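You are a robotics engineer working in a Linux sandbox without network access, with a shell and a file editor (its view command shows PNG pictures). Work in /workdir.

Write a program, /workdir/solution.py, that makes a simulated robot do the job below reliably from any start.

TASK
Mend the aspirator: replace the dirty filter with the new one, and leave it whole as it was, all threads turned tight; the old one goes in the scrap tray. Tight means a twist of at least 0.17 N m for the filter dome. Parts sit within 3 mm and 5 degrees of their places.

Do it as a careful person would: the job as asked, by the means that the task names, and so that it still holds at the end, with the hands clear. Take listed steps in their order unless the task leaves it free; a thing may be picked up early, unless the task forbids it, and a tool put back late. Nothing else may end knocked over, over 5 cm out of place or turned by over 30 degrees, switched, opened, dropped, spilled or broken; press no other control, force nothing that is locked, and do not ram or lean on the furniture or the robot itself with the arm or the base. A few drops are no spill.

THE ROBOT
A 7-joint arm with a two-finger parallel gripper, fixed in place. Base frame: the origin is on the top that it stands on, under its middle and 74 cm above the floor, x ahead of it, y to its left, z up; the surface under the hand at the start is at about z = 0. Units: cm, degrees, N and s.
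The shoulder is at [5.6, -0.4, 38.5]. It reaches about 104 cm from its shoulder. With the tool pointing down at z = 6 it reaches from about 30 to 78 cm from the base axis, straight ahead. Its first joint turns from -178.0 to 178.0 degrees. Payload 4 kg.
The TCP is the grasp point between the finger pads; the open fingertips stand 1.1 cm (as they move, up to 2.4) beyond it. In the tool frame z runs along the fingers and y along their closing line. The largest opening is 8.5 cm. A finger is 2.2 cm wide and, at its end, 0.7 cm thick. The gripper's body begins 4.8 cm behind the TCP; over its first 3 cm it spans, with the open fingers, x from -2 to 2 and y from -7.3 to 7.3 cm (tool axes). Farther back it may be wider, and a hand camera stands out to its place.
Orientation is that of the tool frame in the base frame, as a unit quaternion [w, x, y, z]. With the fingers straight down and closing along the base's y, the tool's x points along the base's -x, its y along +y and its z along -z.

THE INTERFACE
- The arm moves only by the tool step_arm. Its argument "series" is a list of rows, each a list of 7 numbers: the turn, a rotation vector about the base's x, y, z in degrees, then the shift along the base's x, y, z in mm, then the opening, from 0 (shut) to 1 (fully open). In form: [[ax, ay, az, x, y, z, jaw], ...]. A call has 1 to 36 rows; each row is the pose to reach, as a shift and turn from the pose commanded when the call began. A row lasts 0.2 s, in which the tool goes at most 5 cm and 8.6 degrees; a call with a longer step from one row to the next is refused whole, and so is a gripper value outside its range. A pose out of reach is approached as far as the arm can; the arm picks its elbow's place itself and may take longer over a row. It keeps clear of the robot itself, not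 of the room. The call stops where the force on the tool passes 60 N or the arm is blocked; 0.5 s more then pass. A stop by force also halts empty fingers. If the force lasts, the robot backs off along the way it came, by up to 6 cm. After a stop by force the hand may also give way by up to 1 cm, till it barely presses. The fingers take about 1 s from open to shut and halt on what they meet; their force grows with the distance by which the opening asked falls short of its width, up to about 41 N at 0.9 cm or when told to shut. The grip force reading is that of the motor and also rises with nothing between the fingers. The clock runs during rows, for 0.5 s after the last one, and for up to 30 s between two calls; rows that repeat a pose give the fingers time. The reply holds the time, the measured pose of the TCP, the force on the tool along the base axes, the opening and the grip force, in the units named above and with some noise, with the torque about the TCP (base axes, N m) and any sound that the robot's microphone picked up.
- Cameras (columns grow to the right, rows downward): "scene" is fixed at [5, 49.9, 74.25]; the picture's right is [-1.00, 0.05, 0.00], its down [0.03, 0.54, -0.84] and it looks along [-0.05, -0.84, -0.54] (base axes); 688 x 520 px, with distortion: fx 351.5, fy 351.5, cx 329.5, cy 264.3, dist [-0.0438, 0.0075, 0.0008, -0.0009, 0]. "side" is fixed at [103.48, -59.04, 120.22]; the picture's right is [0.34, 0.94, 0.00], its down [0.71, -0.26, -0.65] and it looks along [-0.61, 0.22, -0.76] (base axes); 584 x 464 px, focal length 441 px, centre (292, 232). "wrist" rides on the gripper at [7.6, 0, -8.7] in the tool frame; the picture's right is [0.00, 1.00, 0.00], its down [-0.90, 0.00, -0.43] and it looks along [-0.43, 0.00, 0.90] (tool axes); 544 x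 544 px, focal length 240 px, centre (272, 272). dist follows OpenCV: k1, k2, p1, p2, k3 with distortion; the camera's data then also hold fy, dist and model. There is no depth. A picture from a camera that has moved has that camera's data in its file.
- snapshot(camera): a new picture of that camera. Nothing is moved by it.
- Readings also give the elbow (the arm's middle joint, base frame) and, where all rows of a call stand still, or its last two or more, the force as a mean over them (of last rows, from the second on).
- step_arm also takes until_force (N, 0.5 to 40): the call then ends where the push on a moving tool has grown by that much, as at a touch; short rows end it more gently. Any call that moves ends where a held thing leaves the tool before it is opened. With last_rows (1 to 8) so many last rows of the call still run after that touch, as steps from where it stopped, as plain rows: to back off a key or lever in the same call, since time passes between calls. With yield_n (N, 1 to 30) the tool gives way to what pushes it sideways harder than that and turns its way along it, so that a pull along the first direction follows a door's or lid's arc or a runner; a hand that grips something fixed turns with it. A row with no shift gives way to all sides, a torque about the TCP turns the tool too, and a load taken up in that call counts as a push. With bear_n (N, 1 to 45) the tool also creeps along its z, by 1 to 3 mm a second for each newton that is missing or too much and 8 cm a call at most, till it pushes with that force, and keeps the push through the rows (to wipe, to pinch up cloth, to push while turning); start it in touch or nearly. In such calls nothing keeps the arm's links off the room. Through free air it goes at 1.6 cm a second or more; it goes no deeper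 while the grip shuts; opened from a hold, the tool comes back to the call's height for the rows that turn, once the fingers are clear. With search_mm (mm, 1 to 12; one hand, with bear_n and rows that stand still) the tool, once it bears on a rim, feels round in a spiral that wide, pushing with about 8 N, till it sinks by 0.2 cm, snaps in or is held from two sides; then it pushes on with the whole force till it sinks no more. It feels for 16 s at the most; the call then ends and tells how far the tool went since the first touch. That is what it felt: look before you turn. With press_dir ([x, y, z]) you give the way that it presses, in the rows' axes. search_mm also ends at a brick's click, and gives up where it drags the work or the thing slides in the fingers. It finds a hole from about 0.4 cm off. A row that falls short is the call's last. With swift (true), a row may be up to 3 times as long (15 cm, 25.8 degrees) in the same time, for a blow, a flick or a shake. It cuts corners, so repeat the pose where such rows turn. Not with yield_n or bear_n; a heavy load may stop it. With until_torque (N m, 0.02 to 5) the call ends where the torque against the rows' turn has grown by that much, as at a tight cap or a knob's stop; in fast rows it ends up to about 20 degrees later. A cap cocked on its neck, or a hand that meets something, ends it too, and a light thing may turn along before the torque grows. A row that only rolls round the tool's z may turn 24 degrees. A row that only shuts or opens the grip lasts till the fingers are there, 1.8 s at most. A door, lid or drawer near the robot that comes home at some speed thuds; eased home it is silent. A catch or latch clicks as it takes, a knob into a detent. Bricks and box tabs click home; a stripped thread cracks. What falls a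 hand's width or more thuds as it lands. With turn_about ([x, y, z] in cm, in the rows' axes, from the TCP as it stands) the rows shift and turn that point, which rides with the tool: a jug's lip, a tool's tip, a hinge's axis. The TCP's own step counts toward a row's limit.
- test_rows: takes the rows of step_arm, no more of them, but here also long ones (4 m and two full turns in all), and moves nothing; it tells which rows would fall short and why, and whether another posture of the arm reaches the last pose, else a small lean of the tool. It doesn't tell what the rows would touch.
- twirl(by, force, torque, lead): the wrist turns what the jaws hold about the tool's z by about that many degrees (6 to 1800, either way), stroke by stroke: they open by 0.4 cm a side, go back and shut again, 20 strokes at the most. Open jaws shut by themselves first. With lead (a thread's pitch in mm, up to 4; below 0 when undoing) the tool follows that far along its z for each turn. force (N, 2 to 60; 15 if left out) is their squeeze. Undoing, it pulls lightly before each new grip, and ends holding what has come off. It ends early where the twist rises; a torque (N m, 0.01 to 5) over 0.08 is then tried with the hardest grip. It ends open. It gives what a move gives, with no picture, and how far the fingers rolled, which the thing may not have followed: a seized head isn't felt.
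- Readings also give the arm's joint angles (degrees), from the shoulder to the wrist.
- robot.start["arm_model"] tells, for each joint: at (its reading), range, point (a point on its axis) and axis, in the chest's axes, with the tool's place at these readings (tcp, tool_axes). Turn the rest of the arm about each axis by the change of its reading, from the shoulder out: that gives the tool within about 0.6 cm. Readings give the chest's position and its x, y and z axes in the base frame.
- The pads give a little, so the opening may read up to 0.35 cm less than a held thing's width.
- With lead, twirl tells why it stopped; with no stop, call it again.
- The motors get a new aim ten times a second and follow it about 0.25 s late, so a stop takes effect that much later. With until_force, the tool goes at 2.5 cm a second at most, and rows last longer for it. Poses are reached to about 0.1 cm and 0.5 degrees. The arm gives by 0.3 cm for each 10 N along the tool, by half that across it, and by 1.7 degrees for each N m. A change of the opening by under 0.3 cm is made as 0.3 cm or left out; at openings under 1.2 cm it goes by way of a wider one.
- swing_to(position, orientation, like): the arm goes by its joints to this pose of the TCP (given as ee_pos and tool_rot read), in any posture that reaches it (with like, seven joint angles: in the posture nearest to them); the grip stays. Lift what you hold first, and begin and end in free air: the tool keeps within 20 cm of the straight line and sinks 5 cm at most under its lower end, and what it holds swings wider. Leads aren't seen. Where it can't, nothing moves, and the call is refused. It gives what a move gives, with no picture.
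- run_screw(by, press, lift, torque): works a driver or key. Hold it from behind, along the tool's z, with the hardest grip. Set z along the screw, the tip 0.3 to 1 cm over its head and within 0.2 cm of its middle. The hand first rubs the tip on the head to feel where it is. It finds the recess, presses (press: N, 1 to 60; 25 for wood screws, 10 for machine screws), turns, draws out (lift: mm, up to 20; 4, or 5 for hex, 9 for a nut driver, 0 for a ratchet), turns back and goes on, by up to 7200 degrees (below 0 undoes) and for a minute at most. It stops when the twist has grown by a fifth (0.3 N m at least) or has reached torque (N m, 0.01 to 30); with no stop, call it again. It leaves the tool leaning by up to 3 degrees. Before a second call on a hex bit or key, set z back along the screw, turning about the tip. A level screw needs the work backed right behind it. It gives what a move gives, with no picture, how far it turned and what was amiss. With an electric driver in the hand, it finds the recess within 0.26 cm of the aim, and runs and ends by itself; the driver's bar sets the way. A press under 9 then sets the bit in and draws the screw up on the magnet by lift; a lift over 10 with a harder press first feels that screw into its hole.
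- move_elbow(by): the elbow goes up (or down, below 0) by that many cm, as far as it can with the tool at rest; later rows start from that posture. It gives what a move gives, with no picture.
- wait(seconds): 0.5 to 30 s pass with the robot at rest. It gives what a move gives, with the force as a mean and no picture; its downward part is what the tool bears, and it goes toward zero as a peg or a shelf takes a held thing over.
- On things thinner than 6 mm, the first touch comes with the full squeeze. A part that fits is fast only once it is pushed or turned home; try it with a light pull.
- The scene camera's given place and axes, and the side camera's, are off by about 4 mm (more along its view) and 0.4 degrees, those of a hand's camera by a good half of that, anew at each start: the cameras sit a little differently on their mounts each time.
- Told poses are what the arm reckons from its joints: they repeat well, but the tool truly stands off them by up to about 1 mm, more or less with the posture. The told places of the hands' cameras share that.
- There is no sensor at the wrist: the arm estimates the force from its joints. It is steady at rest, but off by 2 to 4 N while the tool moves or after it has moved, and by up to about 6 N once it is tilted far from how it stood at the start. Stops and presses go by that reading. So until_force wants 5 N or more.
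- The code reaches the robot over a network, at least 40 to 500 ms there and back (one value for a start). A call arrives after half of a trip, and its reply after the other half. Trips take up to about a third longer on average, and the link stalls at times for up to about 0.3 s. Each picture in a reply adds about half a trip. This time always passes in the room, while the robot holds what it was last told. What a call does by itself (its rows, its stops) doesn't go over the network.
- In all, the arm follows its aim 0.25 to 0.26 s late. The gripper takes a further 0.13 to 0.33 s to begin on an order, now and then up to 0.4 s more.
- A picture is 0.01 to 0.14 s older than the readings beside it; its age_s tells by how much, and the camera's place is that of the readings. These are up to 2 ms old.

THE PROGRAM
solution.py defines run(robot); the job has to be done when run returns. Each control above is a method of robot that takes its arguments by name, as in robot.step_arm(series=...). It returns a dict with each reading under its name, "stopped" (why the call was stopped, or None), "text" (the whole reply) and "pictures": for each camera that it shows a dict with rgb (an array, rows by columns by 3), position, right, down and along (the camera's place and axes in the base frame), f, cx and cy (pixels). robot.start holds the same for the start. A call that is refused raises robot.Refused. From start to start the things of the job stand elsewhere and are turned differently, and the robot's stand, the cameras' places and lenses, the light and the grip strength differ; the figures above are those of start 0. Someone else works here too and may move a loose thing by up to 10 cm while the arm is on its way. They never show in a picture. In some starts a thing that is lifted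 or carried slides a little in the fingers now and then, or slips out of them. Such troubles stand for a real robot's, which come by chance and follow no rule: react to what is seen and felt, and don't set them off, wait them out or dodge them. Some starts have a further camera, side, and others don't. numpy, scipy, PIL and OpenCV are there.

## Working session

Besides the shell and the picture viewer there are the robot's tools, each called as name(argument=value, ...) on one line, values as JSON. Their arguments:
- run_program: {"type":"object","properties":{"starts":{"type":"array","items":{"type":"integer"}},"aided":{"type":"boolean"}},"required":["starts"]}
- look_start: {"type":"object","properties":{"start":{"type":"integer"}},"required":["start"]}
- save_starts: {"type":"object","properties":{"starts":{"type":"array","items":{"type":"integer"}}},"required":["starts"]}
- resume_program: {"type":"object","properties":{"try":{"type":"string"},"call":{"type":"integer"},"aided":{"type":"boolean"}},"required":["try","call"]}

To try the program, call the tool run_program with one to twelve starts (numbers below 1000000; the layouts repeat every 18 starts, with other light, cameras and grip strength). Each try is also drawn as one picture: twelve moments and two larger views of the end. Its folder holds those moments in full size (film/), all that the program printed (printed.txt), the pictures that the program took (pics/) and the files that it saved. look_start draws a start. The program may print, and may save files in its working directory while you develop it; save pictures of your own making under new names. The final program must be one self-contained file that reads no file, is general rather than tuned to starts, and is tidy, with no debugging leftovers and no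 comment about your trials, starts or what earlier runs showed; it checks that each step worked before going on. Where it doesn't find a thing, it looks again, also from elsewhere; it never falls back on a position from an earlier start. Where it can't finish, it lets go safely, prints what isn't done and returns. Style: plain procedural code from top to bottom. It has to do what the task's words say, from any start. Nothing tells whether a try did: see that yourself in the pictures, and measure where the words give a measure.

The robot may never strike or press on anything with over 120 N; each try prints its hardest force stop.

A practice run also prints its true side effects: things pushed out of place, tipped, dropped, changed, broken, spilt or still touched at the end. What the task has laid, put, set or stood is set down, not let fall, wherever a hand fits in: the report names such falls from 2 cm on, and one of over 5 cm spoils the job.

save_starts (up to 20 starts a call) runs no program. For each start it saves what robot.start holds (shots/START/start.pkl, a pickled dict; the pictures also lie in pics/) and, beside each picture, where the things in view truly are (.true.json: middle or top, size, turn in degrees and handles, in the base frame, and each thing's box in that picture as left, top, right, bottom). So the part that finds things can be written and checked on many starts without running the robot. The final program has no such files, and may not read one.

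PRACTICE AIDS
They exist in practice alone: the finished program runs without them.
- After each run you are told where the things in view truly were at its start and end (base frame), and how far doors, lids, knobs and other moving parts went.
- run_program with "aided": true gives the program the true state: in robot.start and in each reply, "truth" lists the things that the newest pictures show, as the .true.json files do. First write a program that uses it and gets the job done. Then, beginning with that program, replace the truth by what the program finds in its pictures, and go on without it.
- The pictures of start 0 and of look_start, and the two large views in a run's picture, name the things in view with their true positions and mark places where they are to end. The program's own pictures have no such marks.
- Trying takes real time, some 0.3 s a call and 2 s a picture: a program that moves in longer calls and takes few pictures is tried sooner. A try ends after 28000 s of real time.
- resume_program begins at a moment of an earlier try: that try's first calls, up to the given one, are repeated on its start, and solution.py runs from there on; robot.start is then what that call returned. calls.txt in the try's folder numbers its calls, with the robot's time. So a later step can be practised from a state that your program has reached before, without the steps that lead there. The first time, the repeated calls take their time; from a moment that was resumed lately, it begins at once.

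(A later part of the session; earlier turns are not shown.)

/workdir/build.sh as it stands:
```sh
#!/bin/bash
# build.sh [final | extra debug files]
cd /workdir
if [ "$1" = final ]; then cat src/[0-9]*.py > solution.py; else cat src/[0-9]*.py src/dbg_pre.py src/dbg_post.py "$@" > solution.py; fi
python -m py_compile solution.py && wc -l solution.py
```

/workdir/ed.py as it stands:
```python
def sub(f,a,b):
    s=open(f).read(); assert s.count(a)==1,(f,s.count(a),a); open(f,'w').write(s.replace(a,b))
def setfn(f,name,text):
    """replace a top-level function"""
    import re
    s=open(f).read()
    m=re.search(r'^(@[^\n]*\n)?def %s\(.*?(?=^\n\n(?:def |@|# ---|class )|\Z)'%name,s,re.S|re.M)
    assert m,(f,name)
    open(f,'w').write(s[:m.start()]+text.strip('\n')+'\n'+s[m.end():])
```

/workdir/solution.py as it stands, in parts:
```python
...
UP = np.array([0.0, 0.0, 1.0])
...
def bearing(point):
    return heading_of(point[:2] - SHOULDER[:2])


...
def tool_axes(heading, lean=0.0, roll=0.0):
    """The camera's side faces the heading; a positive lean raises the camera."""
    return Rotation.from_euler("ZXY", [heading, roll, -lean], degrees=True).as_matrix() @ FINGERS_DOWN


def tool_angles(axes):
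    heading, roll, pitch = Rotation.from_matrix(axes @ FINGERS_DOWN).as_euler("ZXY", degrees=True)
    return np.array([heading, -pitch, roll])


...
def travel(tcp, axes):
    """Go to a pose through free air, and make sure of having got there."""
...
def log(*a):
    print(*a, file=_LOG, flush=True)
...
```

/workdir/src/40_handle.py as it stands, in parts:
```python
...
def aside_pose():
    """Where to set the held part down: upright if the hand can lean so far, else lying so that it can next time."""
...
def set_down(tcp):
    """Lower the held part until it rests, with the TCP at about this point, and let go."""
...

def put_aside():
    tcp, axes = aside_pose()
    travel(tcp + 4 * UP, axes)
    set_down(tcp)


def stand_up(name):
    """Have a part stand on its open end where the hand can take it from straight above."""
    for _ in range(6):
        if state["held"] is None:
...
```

```bash
cd /workdir; cat src/30_find.py; cat src/dbg_drop3.py src/dbg_pre.py src/dbg_post.py; cat ev.py
```

```text
# ---------------------------------------------------------------- looking round

def overview(point):
    """A picture from high above a point, or from as near to that as the arm gets."""
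    azimuth, radius = bearing(point), np.linalg.norm(point[:2] - SHOULDER[:2])
    tcp = polar(np.clip(radius, 38, 61), azimuth, 40)
    if np.linalg.norm(tcp - state["tcp"]) > 6 or state.get("overview", {}).get("tcp") is not state["tcp"]:
        travel(tcp, tool_axes(azimuth, 12))
        state["overview"] = look()
    return state["overview"]


def round_housing():
    """Overviews from above the housing and then from points all round it."""
    for offset in ((0, 0), (0, -16), (20, 0), (-20, 0), (0, 0), (28, -18), (-28, -18), (0, 10), (0, -32)):
        yield overview(to_world(state["housing"], [*offset, 0]))


def look_at(target, way):
    """A close picture of a point from one side, or None where the camera cannot get there."""
    spin_now = wrap(tool_angles(state["axes"])[0] - bearing(state["tcp"]))
    turns = sorted(itertools.product(range(-150, 151, 15), (0, 12, -12, 24, 36)),
                   key=lambda turn: abs(turn[0] - spin_now) + abs(turn[1]))
    for distance, (spin, lean) in itertools.product((19, 24, 30), turns):
        axes = tool_axes(bearing(target) + spin, lean)
        tcp = target + distance * way - axes @ CAMERA
        x, y, z = -way @ axes
        if (-0.36 < x / z < 0.1 and abs(y / z) < 0.65 and tcp[2] > target[2] + 7 and wrist_at_ease(tcp, axes)
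                and clearance(tcp, axes, FULL_OPENING) > 2.5):
            travel(tcp, axes)
            return look()
    return None


def move_housing(place):
    """Note the housing's place; what sits on its seat goes with it."""
    old_seat = seat() if "housing" in state else None
    state["housing"] = place
    for name, (centre, axis) in state["parts"].items():
        if np.linalg.norm((centre - old_seat)[:2]) < 0.6:
            state["parts"][name] = centre + seat() - old_seat, axis


def find_housing():
    """Sweep the table from above until the housing shows; returns a picture from right over it."""
    start = state["housing"] if "housing" in state else polar(52, np.clip(bearing(state["tcp"]), -45, 45), 0)
    sweep = [polar(52, azimuth, 0) for azimuth in range(-90, 91, 30)]
    sweep.sort(key=lambda point: np.linalg.norm(point[:2] - start[:2]))
    for point in [start] + sweep:
        view = overview(point)
        place, score = spot_housing(view)
        if score > 0.3 and np.linalg.norm((place - point)[:2]) > 6:
            view = overview(place)
            place, score = spot_housing(view)
        if score > 0.8:
            place, share = fit_outline([view], HOUSING, place)
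            if share > 0.35:
                turned = "housing" in state and abs(wrap(place[2] - state["housing"][2])) > 90
                move_housing(place + [0, 0, 180 * turned])
                return view
    raise Stuck("the aspirator is nowhere to be seen")


def find_tray():
    for view in round_housing():
        place, score = spot_tray(view)
        if score > 0.75:
            place, share = fit_outline([view], TRAY, place)
            if share > 0.4:
                state["tray"] = place
                return
    raise Stuck("the scrap tray is nowhere to be seen")


def find_leaflet():
    """The leaflet stands behind the aspirator, in the arm's way."""
    best = 0.5
    for view in itertools.islice(round_housing(), 4):
        place, score = spot_leaflet(view)
        if score > best:
            state["leaflet"], best = place, score
        if best > 0.7:
            return


def check_housing(view):
    """Measure the housing's place anew in a close picture; tells whether it has stayed where it was."""
    place, share = fit_outline([view], HOUSING, state["housing"])
    if share > 0.2:
        move_housing(place)
        return True
    find_housing()
    return False


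def check_tray(view):
    """Measure the tray's place anew in a close picture; tells whether it has stayed where it was."""
    before = state["tray"]
    place, share = fit_outline([view], TRAY, before)
    if share > 0.25:
        state["tray"] = place
    else:
        find_tray()
    return share > 0.25 and np.linalg.norm((place - before)[:2]) < 1.0


def inspect(name, spot):
    """Look closely round a spot, from above and from two sides; the part's centre and axis, or None."""
    view = look_at(spot, UP)
    near = [other for other in likely_spots(view, name) if np.linalg.norm(other - spot) < 11] if view else []
    fits = [fit for other in near[:2] for fit in guess_part(view, name, other)]
    if not fits:
        return None
    centre, axis, _ = best_fit([view], name, fits)
    way = level(heading_of(axis) if abs(axis[2]) < 0.8 else bearing(centre) + 90)
    views = [view] + [other for side in (-0.6, 0.6) if (other := look_at(centre, unit(UP + side * way)))]
    fits = [fit_part(views, name, *fit[:2]) for fit in fits]
    fits = [fit for fit in fits if fit[2] > GOOD_FIT and supported(name, *fit[:2])]
    if not fits:
        return None
    centre, axis, _ = best_fit(views, name, fits)
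    if name == "new filter" and bore_darkness(views, centre, axis) > bore_darkness(views, centre, -axis):
        axis = -axis
    if name == "dirty filter" and axis[2] < 0:
        axis = -axis
    return centre, axis


def find(name):
    """A part's centre and axis; if they are not known, it is sought all round."""
    if name in state["parts"]:
        return state["parts"][name]
    set_opening(FULL_OPENING)
    for view in round_housing():
        for spot in likely_spots(view, name)[:3]:
            if pose := inspect(name, spot):
                state["parts"][name] = pose
                return pose
    raise Stuck(f"the {name} is nowhere to be seen")

import sys as _sys, os as _os
_send = send
_rng = np.random.default_rng(int.from_bytes(_os.urandom(4), 'little'))
_drops = {}
def send(poses, **options):
    name = state['held']
    who = _sys._getframe(2).f_code.co_name
    key = (name, who)
    if name and who in ('lift', 'set_down') and not on_seat(state['tcp']) and len(poses) > 5 and not _drops.get(key) and (name == 'dirty filter' or _rng.random() < 0.5):
        _drops[key] = 1
        k = 2 if who == 'set_down' else len(poses) - 1
        tcp, axes = here()
        rows = [[*Rotation.from_matrix(a @ axes.T).as_rotvec(degrees=True), *(10 * (p - tcp)), state['opening'] / 8.5 + (0.3 if i >= k - 2 else 0)] for i, (p, a) in enumerate(poses[:k + 1])]
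        log('  # INJECTED DROP', name, who, k, len(poses))
        state['robot'].step_arm(series=np.round(rows, 4).tolist())
        state['robot'].step_arm(series=[[0, 0, 0, 0, 0, 10 * z, state['opening'] / 8.5 + 0.3] for z in (0, 0, 2, 4, 5)])
        return note(state['robot'].step_arm(series=[[0, 0, 0, 0, 0, 0, state['opening'] / 8.5]] * 3))
    return _send(poses, **options)

_LOG = open('log.txt', 'w')
def log(*a):
    print(*a, file=_LOG, flush=True)
def brief(r):
    return ' | '.join(l for l in r['text'].split('\n') if not l.startswith(('chest', 'elbow', 'joints allow', 'tool_rot')))
class Spy:
    def __init__(self, robot):
        self.r = robot; self.start = robot.start; self.Refused = robot.Refused; self.n = 0; self.k = 0
    def __getattr__(self, name):
        f = getattr(self.r, name)
        def g(**kw):
            import inspect as _insp
            who = '<'.join(s.function for s in _insp.stack(0)[1:8] if s.function not in ('send', 'note', 'g', 'run', '_run_code', '_run_module_as_main', 'run_path', '<module>', '<listcomp>', '_run', '<lambda>'))
            self.n += 1
            try:
                r = f(**kw)
            except Exception as e:
                log(self.n, name, who, 'REFUSED', e); raise
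            opts = {k: v for k, v in kw.items() if k != 'series'}
            if name == 'snapshot':
                self.k += 1
                pic = r['pictures'][kw['camera']]
                import pickle
                with open('snap_%03d.pkl' % self.k, 'wb') as fh:
                    pickle.dump(dict(pic={k: v for k, v in pic.items() if k != 'rgb'}, png=cv2.imencode('.png', pic['rgb'])[1], who=who, truth=r.get('truth'), cam=kw['camera'], ee=r.get('ee_pos'), rot=r.get('tool_rot'), grip=state['reply']['grip_width'], held=state.get('held'), call=self.n, state={k: v for k, v in state.items() if k not in ('robot', 'reply', 'overview')}), fh)
                log(self.n, 'SNAP', self.k, who, [(t['name'][:7], t.get('centre'), t['yaw'], t.get('tilt')) for t in r.get('truth', []) if t['name'] in ('aspirator', 'new filter', 'dirty filter', 'filter dome')])
                for t in r.get('truth') or []:
                    if t['name'] == state.get('held'):
                        log('  # TRUE in hand', np.round(state['axes'].T @ (np.array(t['centre']) - state['tcp']), 2), 'tilt', t.get('tilt'), 'believed', np.round(state['in hand'][0], 2), 'lean', round(tool_angles(state['axes'])[1]))
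            else:
                log(self.n, name, who, len(kw.get('series', [])), opts or '', brief(r))
            return r
        return g

def _fmt(x):
    if isinstance(x, dict): return 'view' if 'rgb' in x else '{..}'
    if isinstance(x, np.ndarray): return str(np.round(x, 2).tolist()) if x.size <= 6 else 'arr'
    if isinstance(x, (tuple, list)): return '(' + ', '.join(_fmt(y) for y in x[:6]) + ')'
    if isinstance(x, (float, np.floating)): return '%.2f' % x
    return getattr(x, '__name__', str(x))
def _trace(name, args=True):
    f = globals()[name]
    def g(*a, **k):
        try:
            r = f(*a, **k)
        except Exception as e:
            log('  #', name, 'RAISED', type(e).__name__, e); raise
        log('  #', name, _fmt([x for x in a if isinstance(x, str)]), '->', _fmt(r), _fmt(state['mount']) if k.get('calibrate') else '')
        return r
    g.__name__ = name
    globals()[name] = g
for _n in ('spot_housing fit_outline spot_tray check_tray spot_leaflet likely_spots guess_part inspect bore_darkness aside_pose '
           'survey ready_new_filter unscrew_dome park_dome scrap_dirty_filter lower_onto_seat fit_new_filter dome_is_tight dome_is_home screw_dome_on').split():
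    _trace(_n)
_fit_part = fit_part
def fit_part(*a, **k):
    import sys
    r = _fit_part(*a, **k)
    if sys._getframe(1).f_code.co_name not in ('<genexpr>', '<listcomp>', 'guess_part', 'sight_in_hand'): log('  # fit_part', sys._getframe(1).f_code.co_name, a[1], _fmt(r))
    return r
_run = run
def run(robot):
    try:
        _run(Spy(robot))
    except Exception:
        import traceback; log(traceback.format_exc()); raise
import sys,re,glob
for run in sys.argv[1:]:
    out=[]
    for l in open(run+'/log.txt'):
        n=l.split()[0]
        pos=re.search(r'ee_pos: \[([^\]]*)\]',l); z=pos and pos.group(1).split(', ')[2]
        if 'RAISED' in l and not l.startswith('  # lower_onto') and not l.startswith('  # unscrew'): out.append(l[4:].strip().replace('RAISED','!'))
        elif 'INJECTED' in l: out.append('DROP')
        elif '# inspect' in l: out.append('insp'+('None' if 'None' in l else ''))
        elif '-> False' in l: out.append(l.split()[1]+'=F')
        elif 'Traceback' in l or 'REFUSED' in l: out.append(l.strip()[:150])
        elif 'search_mm' in l: out.append('#%s search(%s z%s)'%(n,re.search(r'first touch: \[[^\]]*\]',l).group(0)[13:] if 'first touch' in l else '',z))
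        elif 'snap' in l and 'heard' in l: out.append('snap@'+(re.search(r"bear_n': (\d+)",l).group(1) if 'bear_n' in l else l.split()[2][:20]))
        elif 'heard' in l and 'pop' not in l: out.append('#%s %s in %s'%(n,re.search(r'heard: [^|]*',l).group(0)[7:].strip(),l.split()[2].split('<')[1]))
        elif 'twirl' in l: out.append('tw'+re.search(r'rolled: (-?\d+)',l).group(1))
        elif 'lower_to_touch<dome_is_home' in l: out.append('top'+z)
        elif 'lower_to_touch<lower_onto' in l: out.append('t'+z)
        elif 'until_torque' in l: out.append('row'+(re.search(r'stopped in row (\d+)',l) or [0,'-'])[1])
        elif 'stops so far' in l and 'stopped' in l: out.append('#%s STOP'%n)
        elif 'TRUE in hand' in l:
            a,b=[[float(x) for x in m.split()] for m in re.findall(r'\[([^\]]*)\]',l)]
            d=[round(x-y,1) for x,y in zip(a,b)]
            if max(map(abs,d))>0.3: out.append('slide%s'%d)
    print(run[5:],' '.join(out))
```

```bash
cd /workdir; cat src/20_vision.py src/21_parts.py
```

```text
# ---------------------------------------------------------------- pictures

def ramp(values, low, high):
    return np.clip((values - low) / (high - low), 0.0, 1.0)


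def project(view, points):
    """Pixels of points, allowing for the measured error of the camera's mount."""
    turn = Rotation.from_rotvec(view["axes"] @ state["mount"][3:], degrees=True).as_matrix()
    rays = (points - eye(view)) @ turn @ np.array([view["right"], view["down"], view["along"]]).T
    return view["f"] * rays[..., :2] / np.maximum(rays[..., 2:], 1e-3) + [view["cx"] - 0.5, view["cy"] - 0.5]


def eye(view):
    return view["position"] + view["axes"] @ state["mount"][:3]


def sample(image, pixels):
    """An image's values at any array of pixels; 0 outside of it."""
    return map_coordinates(image, [pixels[..., 1], pixels[..., 0]], order=1)


def paint(view, image, corners, value):
    """Fill the part of an image that a convex body with these corners covers."""
    if ((corners - eye(view)) @ view["along"]).min() > 2:
        cv2.fillConvexPoly(image, cv2.convexHull(np.int32(project(view, corners))), value)


def hand_mask(view):
    """1 where the picture shows the room, 0 where the hand is in the way."""
    mask = np.ones(view["rgb"].shape[:2], np.float32)
    gap, tip = view["opening"] / 2, fingertip(view["opening"])
    for side in (-1, 1):
        outline = [(1.25, gap - 0.1, tip + 0.2), (1.25, gap + 1.0, tip + 0.2), (1.4, gap + 1.7, tip - 2.5),
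                   (2.1, gap + 3.2, tip - 5.0), (2.1, gap - 0.1, tip - 5.0)]
        corners = np.array([(x * front, y * side, z) for x, y, z in outline for front in (-1, 1)])
        pixels = project(view, corners @ view["axes"].T + view["tcp"])
        cv2.fillConvexPoly(mask, cv2.convexHull(np.int32(np.round(pixels))), 0.0)
    mask[int(project(view, view["tcp"] + view["axes"] @ [2.0, 0, -4.2])[1]):] = 0.0
    return mask


def read_colours(view):
    """Maps from -1 (is not) to 1 (is) for each colour, judged against the table's; 0 where unseen.

    In front of the white housing and tray, white says little for the new filter's pleats.
    """
    light = np.log(cv2.GaussianBlur(view["rgb"].astype(np.float32), (0, 0), 0.6) + 8.0)
    tint = light[..., [0, 2]] - light[..., [1]]
    seen = hand_mask(view)
    green = (tint.sum(axis=2) < -0.16) & (tint[..., 0] < 0) & (light[..., 1] > 4.2) & (seen > 0)
    if green.sum() > 20000:
        state.setdefault("table tint", np.median(tint[green], axis=0))
    table_tint = state.get("table tint", TABLE_TINT)
    near = (np.linalg.norm(tint - table_tint, axis=2) < 0.06) & (seen > 0)
    tint -= np.median(tint[near], axis=0) if near.sum() > 5000 else table_tint
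    red, blue = tint[..., 0], tint[..., 1]
    bright = light[..., 1] - np.median(light[..., 1][near if near.sum() > 5000 else seen > 0])
    shares = dict(
        table=ramp(np.hypot(red, blue), 0.14, 0.04),
        thing=ramp(np.hypot(red, blue), 0.04, 0.14),
        white=np.maximum(np.minimum(ramp(np.hypot(red - 0.16, blue - 0.11), 0.17, 0.07), ramp(bright, -1.5, -1.1)),
                         ramp(view["rgb"].min(axis=2).astype(float), 225, 245)),
        blue=np.minimum(ramp(blue - red, 0.1, 0.5), ramp(blue, 0.14, 0.28)),
        teal=np.minimum(ramp(blue - red, 0.08, 0.24), ramp(blue, 0.34, 0.24)),
        glass=np.maximum(ramp(blue - red, 0.01, 0.06), 0.6 * (view["rgb"][..., 2] > 252)),
        slate=np.minimum(ramp(blue - red, 0.05, 0.25), ramp(bright, 0.2, -0.1)),
        brown=np.minimum(ramp(red - blue, 0.15, 0.45), ramp(bright, -0.05, -0.4)))
    view.update({name: np.float32((2 * share - 1) * seen) for name, share in shares.items()}, bright=bright, seen=seen)
    ceiling = np.ones_like(seen)
    for thing, shape in (("housing", HOUSING), ("tray", TRAY)):
        if thing in state:
            corners = patch((-1, 1), (-1, 1), (0, 1)) * [*shape["half"], shape["top"]]
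            paint(view, ceiling, to_world(state[thing], corners), 0.3)
    return dict(view, pleats=np.minimum(view["white"], ceiling))


def look():
    picture = state["robot"].snapshot(camera="wrist")["pictures"]["wrist"]
    view = {key: np.asarray(value) for key, value in picture.items()}
    return read_colours(dict(view, tcp=state["tcp"], axes=state["axes"], opening=state["reply"]["grip_width"]))


# ---------------------------------------------------------------- the things that stand still

def rounded(half, radius, z, count=7):
    """Points round a rectangle with round corners."""
    inner = np.array(half) - radius
    return np.array([np.r_[np.sign(level(quarter + 45)[:2]) * inner, z] + radius * level(quarter + turn)
                     for quarter in (0, 90, 180, 270) for turn in np.linspace(0, 90, count)])


def patch(xs, ys, zs):
    return np.array(list(itertools.product(xs, ys, zs)), float)


def frame(half, z):
    """Points along the four sides of a rectangle."""
    steps = np.linspace(-0.8, 0.8, 7)
    return np.vstack([patch(half[0] * steps, (-half[1], half[1]), [z]),
                      patch((-half[0], half[0]), half[1] * steps, [z])])


def best_place(view, marks, places):
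    """The place (x, y, yaw) at which the marks (points, colour) best have their colours, and how well they do."""
    nearby = patch(*[np.linspace(-1, 1, 5)] * 3) * [1.5, 1.5, 8.0]
    for scale in (1.0, 0.5, 0.25, 0.0):
        cos, sin = np.cos(np.radians(places[:, 2:])), np.sin(np.radians(places[:, 2:]))
        scores, in_sight = np.zeros((2, len(places)))
        for points, colour in marks:
            x, y, z = points.T
            spots = [places[:, :1] + cos * x - sin * y, places[:, 1:2] + sin * x + cos * y, z + 0 * cos]
            pixels = project(view, np.stack(spots, axis=-1))
            scores += sample(view[colour], pixels).mean(axis=1)
            in_sight += 0.3 + 0.7 * sample(view["seen"], pixels).mean(axis=1)
        best = np.argmax(scores)
        places = places[best] + scale * nearby
    return places[0], scores[best] / in_sight[best]


def within_reach(step, z):
    spots = patch(np.arange(-90, 96, step), np.arange(-90, 90, step), [z])
    return spots[np.abs(np.linalg.norm(spots[:, :2] - SHOULDER[:2], axis=1) - 55) < 35]


def white_places(view, z):
    """Places, turned every way, wherever the picture shows white."""
    spots = within_reach(1.5, z)
    spots = spots[sample(view["white"], project(view, spots)) > 0]
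    return np.array([(x, y, yaw) for x, y, _ in spots for yaw in range(0, 180, 15)] or [(0.0, 0.0, 0.0)])


def spot_housing(view):
    """The housing's rough place, with its x toward the dome, which is darker than the gauge."""
    top = HOUSING["top"]
    marks = [(np.vstack([frame((9.0, 5.0), top), patch((-6, -3, 0, 3, 6), (-3.5, 3.5), [top])]), "white"),
             (frame((11.2, 7.2), top), "table")]
    place, score = best_place(view, marks, white_places(view, top))
    ends = [to_world(place, patch(side * np.arange(3.8, 6, 0.5), (-1, 0, 1), (7, 9, 11))) for side in (1, -1)]
    shades = [sample(view["bright"], project(view, end)).mean() for end in ends]
    return place + [0, 0, 180 * (shades[0] > shades[1])], score


def spot_tray(view):
    top = TRAY["top"]
    marks = [(patch(np.linspace(-4.5, 4.5, 6), np.linspace(-3, 3, 4), [TRAY["floor"]]), "white"),
             (frame((6.0, 4.5), top), "thing"), (frame((7.3, 5.8), top), "table")]
    places = white_places(view, top)
    apart = box_distance(places * [1, 1, 0], state["housing"], HOUSING["half"], 1) > 2
    return best_place(view, marks, places[apart] if apart.any() else places)


def on_face(xs, zs):
    """Points of the leaflet's leaning face."""
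    return np.array([(x, LEAFLET["slope"] * z - LEAFLET["half"][1], z) for x in xs for z in zs])


def spot_leaflet(view):
    along = np.arange(-20, 21, 2.5)
    marks = [(np.vstack([on_face(along, (0.7, 4)), on_face((-20.2, 20.2), range(1, 26, 2))]), "white"),
             (np.vstack([on_face(along, [0.0]) - [0, 1, 0], on_face((-22, 22), range(1, 14, 2))]), "table")]
    behind = patch(np.arange(-24, 25, 2), np.arange(14, 40, 1.5), np.arange(-40, 41, 5))
    places = np.c_[to_world(state["housing"], behind)[:, :2], state["housing"][2] + behind[:, 2]]
    return best_place(view, marks, places)


def outline(view, shape, place):
    return project(view, to_world(place, np.vstack([rounded(*ring) for ring in shape["rings"]])))


def table_edges(view, expected, reach):
    """Pixels and outward normals where a thing meets the table, sought this far from its expected outline."""
    hull = cv2.convexHull(np.float32(expected))[:, 0].astype(float)
    sides = np.roll(hull, -1, axis=0) - hull
    lengths = np.linalg.norm(sides, axis=1)
    stations = np.linspace(0, lengths.sum(), 200, endpoint=False)
    side = np.searchsorted(np.cumsum(lengths), stations, side="right")
    along = sides[side] / lengths[side, None]
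    pixels = hull[side] + along * (stations - (np.cumsum(lengths) - lengths)[side])[:, None]
    normals = along[:, ::-1] * [1, -1]
    offsets = np.arange(-reach, reach + 0.1, 0.5)
    profiles = sample(view["table"], pixels[:, None] + normals[:, None] * offsets[:, None])
    clean = (profiles[:, 0] < -0.8) & (profiles[:, -1] > 0.8)
    return (pixels - normals * 0.25 * profiles.sum(axis=1, keepdims=True))[clean], normals[clean]


def fit_outline(views, shape, place, calibrate=False):
    """The exact place of the housing or the tray, and the share of its shorter sides that was found there.

    With calibrate, views from several sides also give the error of the camera's mount.
    """
    def misfit(guess, edges):
        if calibrate:
            state["mount"] = guess[4:]
        gaps = [(normals @ outline(view, shape, guess[:3]).T).max(axis=1) + guess[3] - (normals * pixels).sum(axis=1)
                for view, (pixels, normals) in zip(views, edges)]
        return np.concatenate([*gaps, (guess - start) * stiffness[:len(guess)]])

    guess = start = np.r_[place, 1.0, np.zeros(6 if calibrate else 0)]
    stiffness = np.array([0.01, 0.01, 0.01, 1, 5, 5, 5, 40, 40, 40])
    for reach in (12, 7, 4):
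        edges = [table_edges(view, outline(view, shape, guess[:3]), reach) for view in views]
        guess = least_squares(misfit, guess, args=(edges,), loss="soft_l1", f_scale=0.5).x
    normals = np.vstack([normals for _, normals in edges])
    normals = normals[np.abs(misfit(guess, edges)[:len(normals)]) < 1.0]
    return guess[:3], np.linalg.eigvalsh(normals.T @ normals)[0] / (75 * len(views))


# ---------------------------------------------------------------- the round parts

@functools.lru_cache
def skin(name):
    """For each colour of a part: points on its surface, and their outward normals times their areas."""
    patches = {}
    around = np.array([level(angle) for angle in np.arange(0, 360, 7.5)])
    corners = PARTS[name]["skin"]
    for (r0, z0, _), (r1, z1, colour) in zip(corners, corners[1:]):
        count = int(np.ceil(np.hypot(r1 - r0, z1 - z0) / 0.12))
        for share in (np.arange(count) + 0.5) / count:
            radius, z = r0 + share * (r1 - r0), z0 + share * (z1 - z0)
            normals = ((z1 - z0) * around - (r1 - r0) * UP) * radius / count
            patches.setdefault(colour, []).append(np.c_[radius * around + z * UP, normals])
    return {colour: np.hsplit(np.vstack(rings), 2) for colour, rings in patches.items()}


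def across(axis):
    """Two unit vectors square to an axis and to each other."""
    first = unit(np.cross(axis, np.eye(3)[np.argmin(np.abs(axis))]))
    return np.array([first, np.cross(axis, first)])


def circle(axis):
    """Unit vectors all round an axis."""
    return np.array([level(angle)[:2] for angle in range(0, 360, 15)]) @ across(axis)


def likeness(views, name, centre, axis):
    """The solid angle over which the pictures agree with a part in this pose, and its share of what is in sight."""
    basis = np.vstack([across(axis), axis])
    agreed, in_sight = 0.0, 1e-9
    for view in views:
        for colour, (points, normals) in skin(name).items():
            rays = basis @ (eye(view) - centre) - points
            angles = (normals * rays).sum(axis=1) / np.linalg.norm(rays, axis=1) ** 3
            pixels = project(view, centre + points[angles > 0] @ basis)
            agreed += angles[angles > 0] @ sample(view[colour], pixels)
            in_sight += angles[angles > 0] @ (0.3 + 0.7 * sample(view["seen"], pixels))
    return agreed, agreed / in_sight


def fit_part(views, name, centre, axis, shifts=np.eye(3), turns=None):
    """The best centre and axis near the given ones, and how well they fit; it may shift and turn only as told."""
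    turns = across(axis) if turns is None else np.reshape(turns, (-1, 3))

    def pose(change):
        turn = Rotation.from_rotvec(0.4 * change[len(shifts):] @ turns)
        return centre + change[:len(shifts)] @ shifts, turn.apply(axis)

    change = np.zeros(len(shifts) + len(turns))
    for size in (0.5, 0.15):
        simplex = np.vstack([change, change + size * np.eye(len(change))])
        change = minimize(lambda trial: -likeness(views, name, *pose(trial))[0], change, method="Nelder-Mead",
                          options=dict(initial_simplex=simplex, xatol=0.01, fatol=1.0, maxfev=300)).x
    return (*pose(change), likeness(views, name, *pose(change))[1])


def rest_height(name, axis):
    """Height of a part's centre over its lowest point."""
    return PARTS[name]["half"] * abs(axis[2]) + PARTS[name]["radius"] * np.linalg.norm(axis[:2])


def settled(name, centre, axis):
    """The pose into which a part tips when it is let go on a level surface."""
    rest = UP * np.sign(axis[2]) if abs(axis[2]) > 0.83 else unit(axis * [1, 1, 0])
    return centre + (rest_height(name, rest) - rest_height(name, axis)) * UP, rest


def supported(name, centre, axis):
    """Whether a part in this pose rests on the table, the housing or the tray."""
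    floors = [0.0] + [top for thing, shape, top in (("housing", HOUSING, SEATED_Z), ("tray", TRAY, TRAY["top"]))
                      if box_distance(centre[None], state[thing], shape["half"], np.inf)[0] < 0.5]
    return -0.7 < centre[2] - rest_height(name, axis) < max(floors) + 0.9


def likely_spots(view, name):
    """Where the picture shows a part's telling colours, the strongest first, leaving out prints and other parts."""
    part = PARTS[name]
    room = np.zeros_like(view["seen"])
    table = cv2.findNonZero(cv2.erode(np.uint8(view["table"] > 0.9), np.ones((9, 9))))
    if table is not None:
        cv2.fillConvexPoly(room, cv2.convexHull(table), 1.0)
    prints = [to_world(state["housing"], patch((-9, 9), (-6.3, -5.7), (0, 5.6)))] * (name != "new filter")
    if "leaflet" in state:
        prints += [to_world(state["leaflet"], on_face((x, x + 7), (z, z + 5)))
                   for x in range(-21, 21, 7) for z in range(1, 26, 5)]
    for other, (centre, axis) in state["parts"].items():
        if other != name and not on_seat(centre):
            rim = (PARTS[other]["radius"] + 0.6) * circle(axis)
            prints.append(np.vstack([centre + rim + end * (PARTS[other]["half"] + 0.6) * axis for end in (-1, 1)]))
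    for corners in prints:
        paint(view, room, corners, 0.0)
    shown = np.max([view[colour] + view["seen"] for colour in part["signs"]], axis=0) / 2
    strength = cv2.GaussianBlur(room * ramp(shown, 0.15, 0.7), (0, 0), view["f"] * 2.1 / eye(view)[2])
    spots = within_reach(0.7, part["radius"] + 0.4)
    spots[box_distance(spots, state["housing"], HOUSING["half"], HOUSING["top"]) < 0, 2] += HOUSING["top"]
    values = sample(strength, project(view, spots))
    found = []
    while len(found) < 4 and values.max() > 0.012:
        found.append(spots[np.argmax(values)])
        values[np.linalg.norm((spots - found[-1])[:, :2], axis=1) < 7] = 0
    return found


def guess_on_floor(view, name, spot, floor):
    """Try a part standing on either end and lying every way round a spot; returns the fits that are good."""
    part, ray = PARTS[name], spot - eye(view)
    spot = spot + ray * (floor + part["radius"] - spot[2]) / ray[2]
    lying = [level(yaw) for yaw in range(0, 360 if name == "filter dome" else 180, 20)]
    fits = []
    for axes, count, tries in (([UP], 11, 1), ([-UP], 11, 1), (lying, 5, 2)):
        steps = np.linspace(-1, 1, count) * part["half"]
        poses = [(np.r_[spot[:2] + step[:2], floor + rest_height(name, axis)], axis)
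                 for axis in axes for step in patch(steps, steps, [0])]
        poses.sort(key=lambda pose: -likeness([view], name, *pose)[0])
        fits += [fit_part([view], name, *pose) for pose in poses[:tries]]
        fits.append(fit_part([view], name, *poses[0], np.eye(3)[:2], []))
    return [fit for fit in fits if fit[2] > GOOD_FIT and -2.5 < fit[0][2] - rest_height(name, fit[1]) - floor < 3.5]


def guess_part(view, name, spot):
    """Good fits round a spot; near the housing's edge the part may rest on the table or on the housing."""
    beside = box_distance(spot[None], state["housing"], HOUSING["half"], np.inf)[0]
    floors = [0.0] * bool(beside > -3.5) + [HOUSING["top"]] * bool(beside < 3.5)
    return [fit for floor in floors for fit in guess_on_floor(view, name, spot, floor)]


def best_fit(views, name, fits):
    """The fit that explains the most of the pictures, and the most closely."""
    return max(fits, key=lambda fit: fit[2] * likeness(views, name, *fit[:2])[0])


def bore_darkness(views, centre, axis):
    """How much darker than its rim the middle of the filter's end at +axis is, in the view that best faces it.

    An end that no view faces gets the value that lies between a bore's and a closed end's.
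    """
    end = centre + PARTS["new filter"]["half"] * axis
    view = max(views, key=lambda view: unit(eye(view) - end) @ axis)
    if unit(eye(view) - end) @ axis < 0.25:
        return BORE_DARKNESS
    shade = [np.median(sample(view["bright"], project(view, end + radius * circle(axis)))) for radius in (0.25, 0.95)]
    return shade[1] - shade[0]
```

```bash
cd /workdir; python - <<'E'
from ed import *
setfn('src/40_handle.py','put_aside','''
def put_aside():
    """Set the held part down; the hand is turned first and leant far only then, or the elbow would swing out."""
    tcp, axes = aside_pose()
    if tool_angles(axes)[1] > 40:
        travel(tcp + 8 * UP, tool_axes(bearing(tcp)))
    travel(tcp + 4 * UP, axes)
    set_down(tcp)
''')
E
./build.sh src/dbg_drop3.py; grep -c INJECTED solution.py; cat t35.py; python ev.py runs/035_start*
```

```text
1374 solution.py
1
exec(open('t34.py').read().split('for piece,thr')[0])
good=[]
for m in sel:
    state['reply']={'joint angles':np.degrees(m[3])}
    a,b=ik.fk(m[3])[:2],ik.fk(m[4])[:2]; way=arc(a,b)
    if all(posture(*p) is not None for p in way) and abs(ik.swivel(ik.follow(m[3],way,sub=2)[-1])-ik.swivel(m[4]))<20 and (abs(tool_angles(a[1])[1])>20 or abs(tool_angles(b[1])[1])>20): good.append(m)
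print(len(good))
for mode in sys.argv[1:]:
    res=[]
    for run,n,who,q0,q1 in good:
        a,b=ik.fk(q0)[:2],ik.fk(q1)[:2]
        A,B=[tool_angles(m)-[bearing(p),0,0] for p,m in (a,b)]
        legs=[b]
        if mode!='old' and B[1]>40: legs=[(b[0]+4*UP,tool_axes(bearing(b[0]))),b]
        q=q0; mx=0
        for g in legs:
            state['reply']={'joint angles':np.degrees(q)}
            qs=ik.follow(q,arc(ik.fk(q)[:2],g),sub=2); q=qs[-1]; mx=max(mx,*[abs(ik.swivel(t)) for t in qs[len(qs)//4:]])
            if mode.startswith('fix') and abs(ik.swivel(q))>int(mode[3:]): q=top(q)
        res.append((round(mx),run,n,who[7:20],np.round(wrap(A[:2])).tolist(),np.round(wrap(B[:2])).tolist()))
    print(mode,np.percentile([r[0] for r in res],[50,90,99,100]))
    for r in sorted(res,reverse=True)[:7]: print('   ',*r)
035_start13 insp DROP ready_new_filter ! Lost new filter insp DROP ready_new_filter ! Lost new filter insp tw-740 DROP park_dome ! Lost filter dome inspNone insp DROP #105 thud in set_down scrap_dirty_filter ! Lost dirty filter insp t10.93 snap@45 t10.97 tw701 row4 top14.83
035_start15 insp DROP ready_new_filter ! Lost new filter insp DROP ready_new_filter ! Lost new filter insp tw-740 DROP #95 thud in set_down scrap_dirty_filter ! Lost dirty filter insp t10.9 snap@32 t10.91 tw882 row3 top14.83
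035_start16 insp DROP ready_new_filter ! Lost new filter insp DROP ready_new_filter ! Lost new filter insp tw-750 DROP scrap_dirty_filter ! Lost dirty filter insp t10.84 snap@45 t10.87 tw711 row4 top14.8
035_start2 insp tw-730 DROP scrap_dirty_filter ! Lost dirty filter insp t10.9 snap@32 DROP screw_dome_on ! Lost filter dome insp t10.99 tw795 row3 top14.82
035_start5 insp ready_new_filter ! Lost new filter insp tw-750 DROP #74 thud in set_down scrap_dirty_filter ! Lost dirty filter insp t11.87 #109 search([-0.11, -0.04, 0.0] z10.93) snap@20 t10.95 tw711 row4 top14.82
035_start7 insp DROP ready_new_filter ! Lost new filter insp #58 STOP #62 STOP tw-730 DROP park_dome ! Lost filter dome inspNone insp DROP scrap_dirty_filter ! Lost dirty filter inspNone insp fit_new_filter ! Lost new filter insp t10.97 snap@32 DROP screw_dome_on ! Lost filter dome insp t11.02 tw692 row3 top14.81
```

```bash
cd /workdir; grep -nE "^(3[0-9]|4[0-9]|5[0-9]|6[0-3]) |INJECTED|aside_pose" runs/035_start7/log.txt | cut -c1-150 | head -60; sed -n '35,45p' runs/035_start7/calls.txt | cut -c1-120
```

```text
76:  # INJECTED DROP new filter lift 11 12
78:30 step_arm shift<lift<take<stand_up<ready_new_filter 5  time: 65.6 | ee_pos: [9.16, -43.44, 10.05] | force: [-0.6, -0.9, -2.0] | moment: [0.0, 0.0
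79:31 step_arm shift<lift<take<stand_up<ready_new_filter 3  time: 67.5 | ee_pos: [9.16, -43.44, 10.0] | force: [-0.6, -0.7, -2.0] | mean force: [-0.56
81:32 step_arm set_opening<find<stand_up<ready_new_filter 2  time: 69.7 | ee_pos: [9.15, -43.45, 10.0] | force: [-0.5, -0.8, -2.2] | mean force: [-0.5
82:33 step_arm travel<overview<round_housing<find<stand_up 10  time: 72.5 | ee_pos: [13.76, -56.5, 40.01] | force: [-0.9, -1.3, -1.5] | moment: [0.15,
83:34 SNAP 12 look<overview<round_housing<find<stand_up<ready_new_filter [('aspirat', [13.3, -57.0, 4.2], -39.0, 0), ('new fil', [9.2, -44.1, 1.4], -3
85:35 step_arm travel<look_at<inspect<find 11  time: 76.0 | ee_pos: [8.78, -35.47, 12.18] | force: [-1.6, -0.6, -0.8] | moment: [0.13, -0.3, 0.09] | g
86:36 SNAP 13 look<look_at<inspect<find<stand_up<ready_new_filter [('aspirat', [13.3, -57.0, 4.2], -39.0, 0), ('new fil', [9.2, -44.1, 1.4], -36.0, 90
111:37 step_arm travel<look_at<inspect<find 3  time: 81.2 | ee_pos: [2.82, -42.71, 10.6] | force: [-0.2, -0.4, -0.8] | moment: [0.09, -0.04, 0.07] | g
112:38 SNAP 14 look<look_at<inspect<find<stand_up<ready_new_filter [('aspirat', [13.3, -57.0, 4.2], -39.0, 0), ('new fil', [9.2, -44.1, 1.4], -36.0, 9
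113:39 step_arm travel<look_at<inspect<find 22  time: 86.9 | ee_pos: [12.57, -42.29, 14.82] | force: [-0.7, -0.2, -0.8] | moment: [0.02, 0.02, 0.15] |
114:40 SNAP 15 look<look_at<inspect<find<stand_up<ready_new_filter [('aspirat', [13.3, -57.0, 4.2], -39.0, 0), ('new fil', [9.2, -44.1, 1.4], -36.0, 9
128:41 step_arm travel<hover<take<stand_up<ready_new_filter 21  time: 95.4 | ee_pos: [6.69, -41.02, 8.11] | force: [-1.5, -1.2, -1.0] | moment: [0.26,
129:42 move_elbow travel<hover<take<stand_up<ready_new_filter<persist 0 {'by': 30} time: 98.2 | ee_pos: [6.68, -41.03, 8.13] | force: [-0.7, -0.9, -0.
130:43 SNAP 16 look<hover<take<stand_up<ready_new_filter<persist [('aspirat', [13.3, -57.0, 4.2], -39.0, 0), ('new fil', [9.2, -44.1, 1.4], -36.0, 90)
132:44 step_arm shift<reach_for<take<stand_up<ready_new_filter 13 {'until_force': 12} time: 102.1 | ee_pos: [8.63, -43.35, 2.88] | force: [-0.9, -1.7,
133:45 step_arm set_opening<grip<take<stand_up<ready_new_filter 2  time: 103.8 | ee_pos: [8.62, -43.33, 2.95] | force: [-2.1, -1.4, 1.8] | mean force:
134:46 step_arm shift<lift<take<stand_up<ready_new_filter 12 {'until_force': 30} time: 107.0 | ee_pos: [8.6, -43.34, 5.9] | force: [-3.2, 0.3, 0.1] | 
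135:  # aside_pose () -> ([4.67, -67.0, 3.13], arr) 
136:47 step_arm travel<put_aside<stand_up<ready_new_filter 18  time: 111.4 | ee_pos: [4.66, -67.08, 7.14] | force: [-0.8, -0.6, -0.3] | moment: [0.14,
137:48 step_arm shift<set_down<put_aside<stand_up<ready_new_filter 7 {'until_force': 10} time: 113.6 | ee_pos: [4.7, -66.95, 4.66] | force: [-0.7, -0.
138:49 step_arm shift<lower_to_touch<set_down<put_aside<stand_up 25 {'until_force': 5} time: 117.4 | ee_pos: [4.72, -66.93, 3.37] | force: [-0.6, 0.7,
139:50 step_arm set_opening<let_go<set_down<put_aside<stand_up 2  time: 119.0 | ee_pos: [4.72, -66.94, 3.37] | force: [-0.6, 0.5, -1.2] | mean force: 
140:51 step_arm shift<rise<set_down<put_aside<stand_up 3  time: 120.3 | ee_pos: [4.67, -66.95, 10.34] | force: [-0.8, 0.8, -1.4] | moment: [-0.03, -0.
141:52 step_arm travel<hover<take<stand_up<ready_new_filter 13  time: 123.7 | ee_pos: [1.94, -66.96, 8.46] | force: [-0.8, 0.1, 0.4] | moment: [0.13, 
142:53 SNAP 17 look<hover<take<stand_up<ready_new_filter<persist [('aspirat', [13.3, -57.0, 4.2], -39.0, 0), ('new fil', [4.7, -66.8, 1.4], -91.0, 90)
144:54 step_arm shift<reach_for<take<stand_up<ready_new_filter 13 {'until_force': 12} time: 127.5 | ee_pos: [4.25, -66.65, 2.72] | force: [-1.1, -0.2,
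145:55 step_arm settle<reach_for<take<stand_up<ready_new_filter 2  time: 128.6 | ee_pos: [4.27, -66.76, 2.8] | force: [-1.4, -0.1, 1.2] | moment: [0.2
146:56 step_arm set_opening<grip<take<stand_up<ready_new_filter 2  time: 130.4 | ee_pos: [4.26, -66.78, 2.82] | force: [-1.4, -0.3, 1.3] | mean force:
147:57 step_arm shift<lift<take<stand_up<ready_new_filter 13 {'until_force': 30} time: 133.8 | ee_pos: [4.21, -66.84, 5.84] | force: [-1.7, 0.0, -0.1]
148:  # aside_pose () -> ([-7.54, -58.01, 2.68], arr) 
149:58 step_arm travel<put_aside<stand_up<ready_new_filter 21  time: 140.3 | ee_pos: [-6.41, -58.92, 12.32] | force: [0.0, -2.2, -4.3] | moment: [-0.5
150:59 move_elbow travel<put_aside<stand_up<ready_new_filter<persist 0 {'by': 30} time: 143.5 | ee_pos: [-6.42, -58.93, 12.33] | force: [-0.2, -4.0, -
151:60 step_arm travel<put_aside<stand_up<ready_new_filter 2  time: 144.7 | ee_pos: [-7.54, -58.02, 6.6] | force: [0.3, -3.7, -3.8] | moment: [-0.36, 
152:61 step_arm shift<set_down<put_aside<stand_up<ready_new_filter 7 {'until_force': 10} time: 146.8 | ee_pos: [-7.48, -57.99, 4.25] | force: [0.1, -4
153:62 step_arm shift<lower_to_touch<set_down<put_aside<stand_up 25 {'until_force': 5} time: 151.4 | ee_pos: [-7.5, -58.03, 2.56] | force: [0.8, -3.3,
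154:63 step_arm set_opening<let_go<set_down<put_aside<stand_up 2  time: 153.2 | ee_pos: [-7.49, -58.03, 2.56] | force: [0.8, -3.4, -4.7] | mean force:
171:  # aside_pose () -> ([4.65, -66.99, 4.32], arr) 
173:  # INJECTED DROP filter dome set_down 2 7
232:  # INJECTED DROP dirty filter set_down 2 19
346:  # INJECTED DROP filter dome lift 11 12
35 76.0 s step_arm
36 76.3 s snapshot
37 81.2 s step_arm
38 81.4 s snapshot
39 86.9 s step_arm
40 87.2 s snapshot
41 95.4 s step_arm
42 98.2 s move_elbow
43 98.5 s snapshot
44 102.1 s step_arm
45 103.8 s step_arm
```

```bash
cd /workdir; ./build.sh; grep -c INJECTED solution.py; ls runs | tail -3
```

```text
1355 solution.py
0
035_start2
035_start5
035_start7
```

resume_program(try="035_start7", call=34, aided=true)

```text
start 7: the program ran to its end; ended at 478 s after 131 calls; force stops 0; side effects: none; picture: runs/036_start7/film.png
truly, at the start (base frame, cm): aspirator middle [13.3, -57.0, 4.2], turned -39.0 degrees; new filter middle [9.1, -44.0, 1.4], turned -28.0 degrees; filter dome middle [17.4, -59.6, 9.1], turned -39.0 degrees; dirty filter middle [17.4, -59.6, 9.1], turned -39.0 degrees; scrap tray top [30.5, -71.8, 0.4], turned -62.0 degrees; filter leaflet middle [37.4, -50.4, 13.3], turned -40.0 degrees
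truly, at the end (base frame, cm): aspirator middle [13.4, -56.9, 4.2], turned -38.0 degrees; new filter middle [17.5, -59.4, 9.1], turned -72.0 degrees; filter dome middle [17.5, -59.4, 9.1], turned 148.0 degrees; dirty filter middle [30.6, -72.3, 2.5], turned -36.0 degrees; scrap tray top [30.5, -71.8, 0.4], turned -62.0 degrees; filter leaflet middle [37.4, -50.4, 13.3], turned -40.0 degrees; scrap tray middle [30.5, -71.8, 1.4], turned -62.0 degrees; filter board middle [-0.4, -44.2, 0.5], turned -38.0 degrees
The new filter is in, the dome is tight and the dirty filter is in the scrap tray.
```

```bash
cd /workdir; python ev.py runs/036_start7; grep -E "put_aside|aside_pose" runs/036_start7/log.txt | sed -E 's/\| (moment|grip_width|grasp_force)[^|]*//g' | cut -c1-260 | head -30; grep -c "stops so far\|leant" runs/036_start7/log.txt
```

```text
036_start7 insp tw-730 fit_new_filter ! Lost new filter insp t11.02 snap@32 t11.04 tw692 row4 top14.79
  # aside_pose () -> ([4.67, -67.09, 3.25], arr) 
32 step_arm travel<put_aside<stand_up<ready_new_filter<persist 18  time: 148.1 | ee_pos: [4.69, -67.09, 7.22] | force: [-1.0, -0.8, -0.9] | joint angles: [-100.4, 72.4, -26.9, 48.2, 28.2, 64.2, -12.5]
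33 move_elbow travel<put_aside<stand_up<ready_new_filter<persist 0 {'by': 30} time: 150.1 | ee_pos: [4.72, -67.1, 7.24] | force: [0.6, -0.6, -1.7] | joint angles: [-93.2, 69.8, -5.1, 48.7, 5.0, 61.6, -2.0] | out of reach, approached as far as the arm can: row 
34 step_arm shift<set_down<put_aside<stand_up<ready_new_filter 7 {'until_force': 10} time: 152.2 | ee_pos: [4.65, -67.1, 4.66] | force: [-1.2, -1.0, -0.1] | joint angles: [-93.2, 72.0, -4.9, 48.6, 4.9, 59.4, -1.9]
35 step_arm shift<lower_to_touch<set_down<put_aside<stand_up<ready_new_filter 25 {'until_force': 5} time: 155.9 | ee_pos: [4.65, -67.09, 3.48] | force: [-0.9, -1.4, -0.5] | joint angles: [-93.1, 73.2, -4.7, 48.3, 4.8, 58.6, -1.9] | stopped in row 15: the force
36 step_arm set_opening<let_go<set_down<put_aside<stand_up<ready_new_filter 2  time: 157.5 | ee_pos: [4.65, -67.09, 3.47] | force: [-1.0, -1.8, -1.1] | mean force: [-0.96, -1.74, -1.04] | joint angles: [-93.1, 73.2, -4.7, 48.3, 4.8, 58.6, -1.9]
37 step_arm shift<rise<set_down<put_aside<stand_up<ready_new_filter 2  time: 158.6 | ee_pos: [4.67, -67.06, 10.48] | force: [-0.1, -2.5, -0.7] | joint angles: [-93.0, 67.0, -4.6, 48.6, 4.3, 64.4, -1.7]
  # aside_pose () -> ([-7.54, -58.01, 2.64], arr) 
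43 step_arm travel<put_aside<stand_up<ready_new_filter<persist 16  time: 175.1 | ee_pos: [-7.54, -58.05, 10.65] | force: [-0.7, -0.9, -0.6] | joint angles: [-106.4, 57.1, -6.3, 72.5, 7.0, 50.5, -4.6]
44 step_arm travel<put_aside<stand_up<ready_new_filter<persist 10  time: 178.3 | ee_pos: [-7.53, -58.03, 6.62] | force: [0.2, -3.3, -3.8] | joint angles: [-94.3, 77.0, 10.8, 122.2, -1.6, -85.8, -11.9]
45 step_arm shift<set_down<put_aside<stand_up<ready_new_filter 7 {'until_force': 10} time: 180.5 | ee_pos: [-7.58, -58.04, 4.13] | force: [1.2, -2.3, -4.7] | joint angles: [-94.4, 80.7, 10.5, 119.5, -2.2, -86.7, -12.0]
46 step_arm shift<lower_to_touch<set_down<put_aside<stand_up<ready_new_filter 25 {'until_force': 5} time: 184.6 | ee_pos: [-7.55, -58.06, 2.56] | force: [0.2, -3.1, -3.6] | joint angles: [-94.3, 83.0, 10.3, 117.7, -2.7, -87.1, -12.1] | stopped in row 17: the f
47 step_arm set_opening<let_go<set_down<put_aside<stand_up<ready_new_filter 2  time: 186.4 | ee_pos: [-7.55, -58.06, 2.55] | force: [0.1, -3.2, -4.3] | mean force: [0.08, -3.17, -4.19] | joint angles: [-94.3, 83.0, 10.3, 117.7, -2.7, -87.1, -12.1]
48 step_arm shift<rise<set_down<put_aside<stand_up<ready_new_filter 3  time: 187.8 | ee_pos: [-7.51, -57.98, 9.56] | force: [0.9, -4.2, -3.1] | joint angles: [-93.7, 72.4, 11.9, 125.2, -0.6, -84.0, -12.5]
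  # aside_pose () -> ([4.66, -66.99, 4.33], arr) 
59 step_arm travel<put_aside<stand_up<park_dome<persist 31  time: 275.5 | ee_pos: [4.6, -67.02, 8.24] | force: [-0.7, -0.7, -0.5] | joint angles: [-89.8, 68.1, 4.3, 50.3, -4.5, 61.2, 2.4]
60 step_arm shift<set_down<put_aside<stand_up<park_dome 7 {'until_force': 10} time: 277.7 | ee_pos: [4.68, -67.0, 5.88] | force: [0.6, -0.7, 0.3] | joint angles: [-89.7, 70.2, 4.3, 50.2, -4.7, 59.2, 2.5]
61 step_arm shift<lower_to_touch<set_down<put_aside<stand_up<park_dome 25 {'until_force': 5} time: 282.0 | ee_pos: [4.7, -66.96, 4.3] | force: [-0.1, 0.0, 0.5] | joint angles: [-89.7, 71.6, 4.3, 50.1, -4.9, 58.0, 2.5] | stopped in row 17: the force on the tool
62 step_arm set_opening<let_go<set_down<put_aside<stand_up<park_dome 2  time: 283.6 | ee_pos: [4.7, -66.96, 4.3] | force: [0.0, -0.4, 0.0] | mean force: [-0.01, -0.34, 0.04] | joint angles: [-89.7, 71.6, 4.3, 50.1, -4.9, 58.0, 2.5]
63 step_arm shift<rise<set_down<put_aside<stand_up<park_dome 3  time: 284.9 | ee_pos: [4.77, -66.94, 11.28] | force: [-1.6, -0.7, -0.7] | joint angles: [-89.5, 65.6, 4.7, 50.1, -4.7, 64.0, 2.5]
0
```

```bash
cd /workdir; ./build.sh final; python lint.py; grep -c "INJECTED\|log(\|truth" solution.py; cp solution.py final_d.py; grep -n "#" solution.py | cut -c1-150
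```

```text
1288 solution.py
undefined set()
long lines []
1
12:# Lengths are in cm, angles in degrees, forces in N.
20:# The aspirator's housing: its outline as two rings (half sizes, corner radius, height), and its
21:# collar, spigot, gauge and hose nipple as drums (x, y, radius, top).
28:# The three round parts. A part's axis points from its open end to its closed end. Its skin is a
29:# profile of (radius, height) corners, each with the colour of the surface that leads up to it.
43:TABLE_TINT = (-0.16, -0.13)  # log of red and of blue over green, under white light
48:UNDO_NM = 0.8  # more would turn the whole aspirator
61:# ---------------------------------------------------------------- geometry
208:# ---------------------------------------------------------------- motion
352:# ---------------------------------------------------------------- pictures
435:# ---------------------------------------------------------------- the things that stand still
560:# ---------------------------------------------------------------- the round parts
706:# ---------------------------------------------------------------- looking round
847:# ---------------------------------------------------------------- taking and setting down
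1055:# ---------------------------------------------------------------- the job
1056:# Each step tells whether it has worked, and is tried again if not.
```

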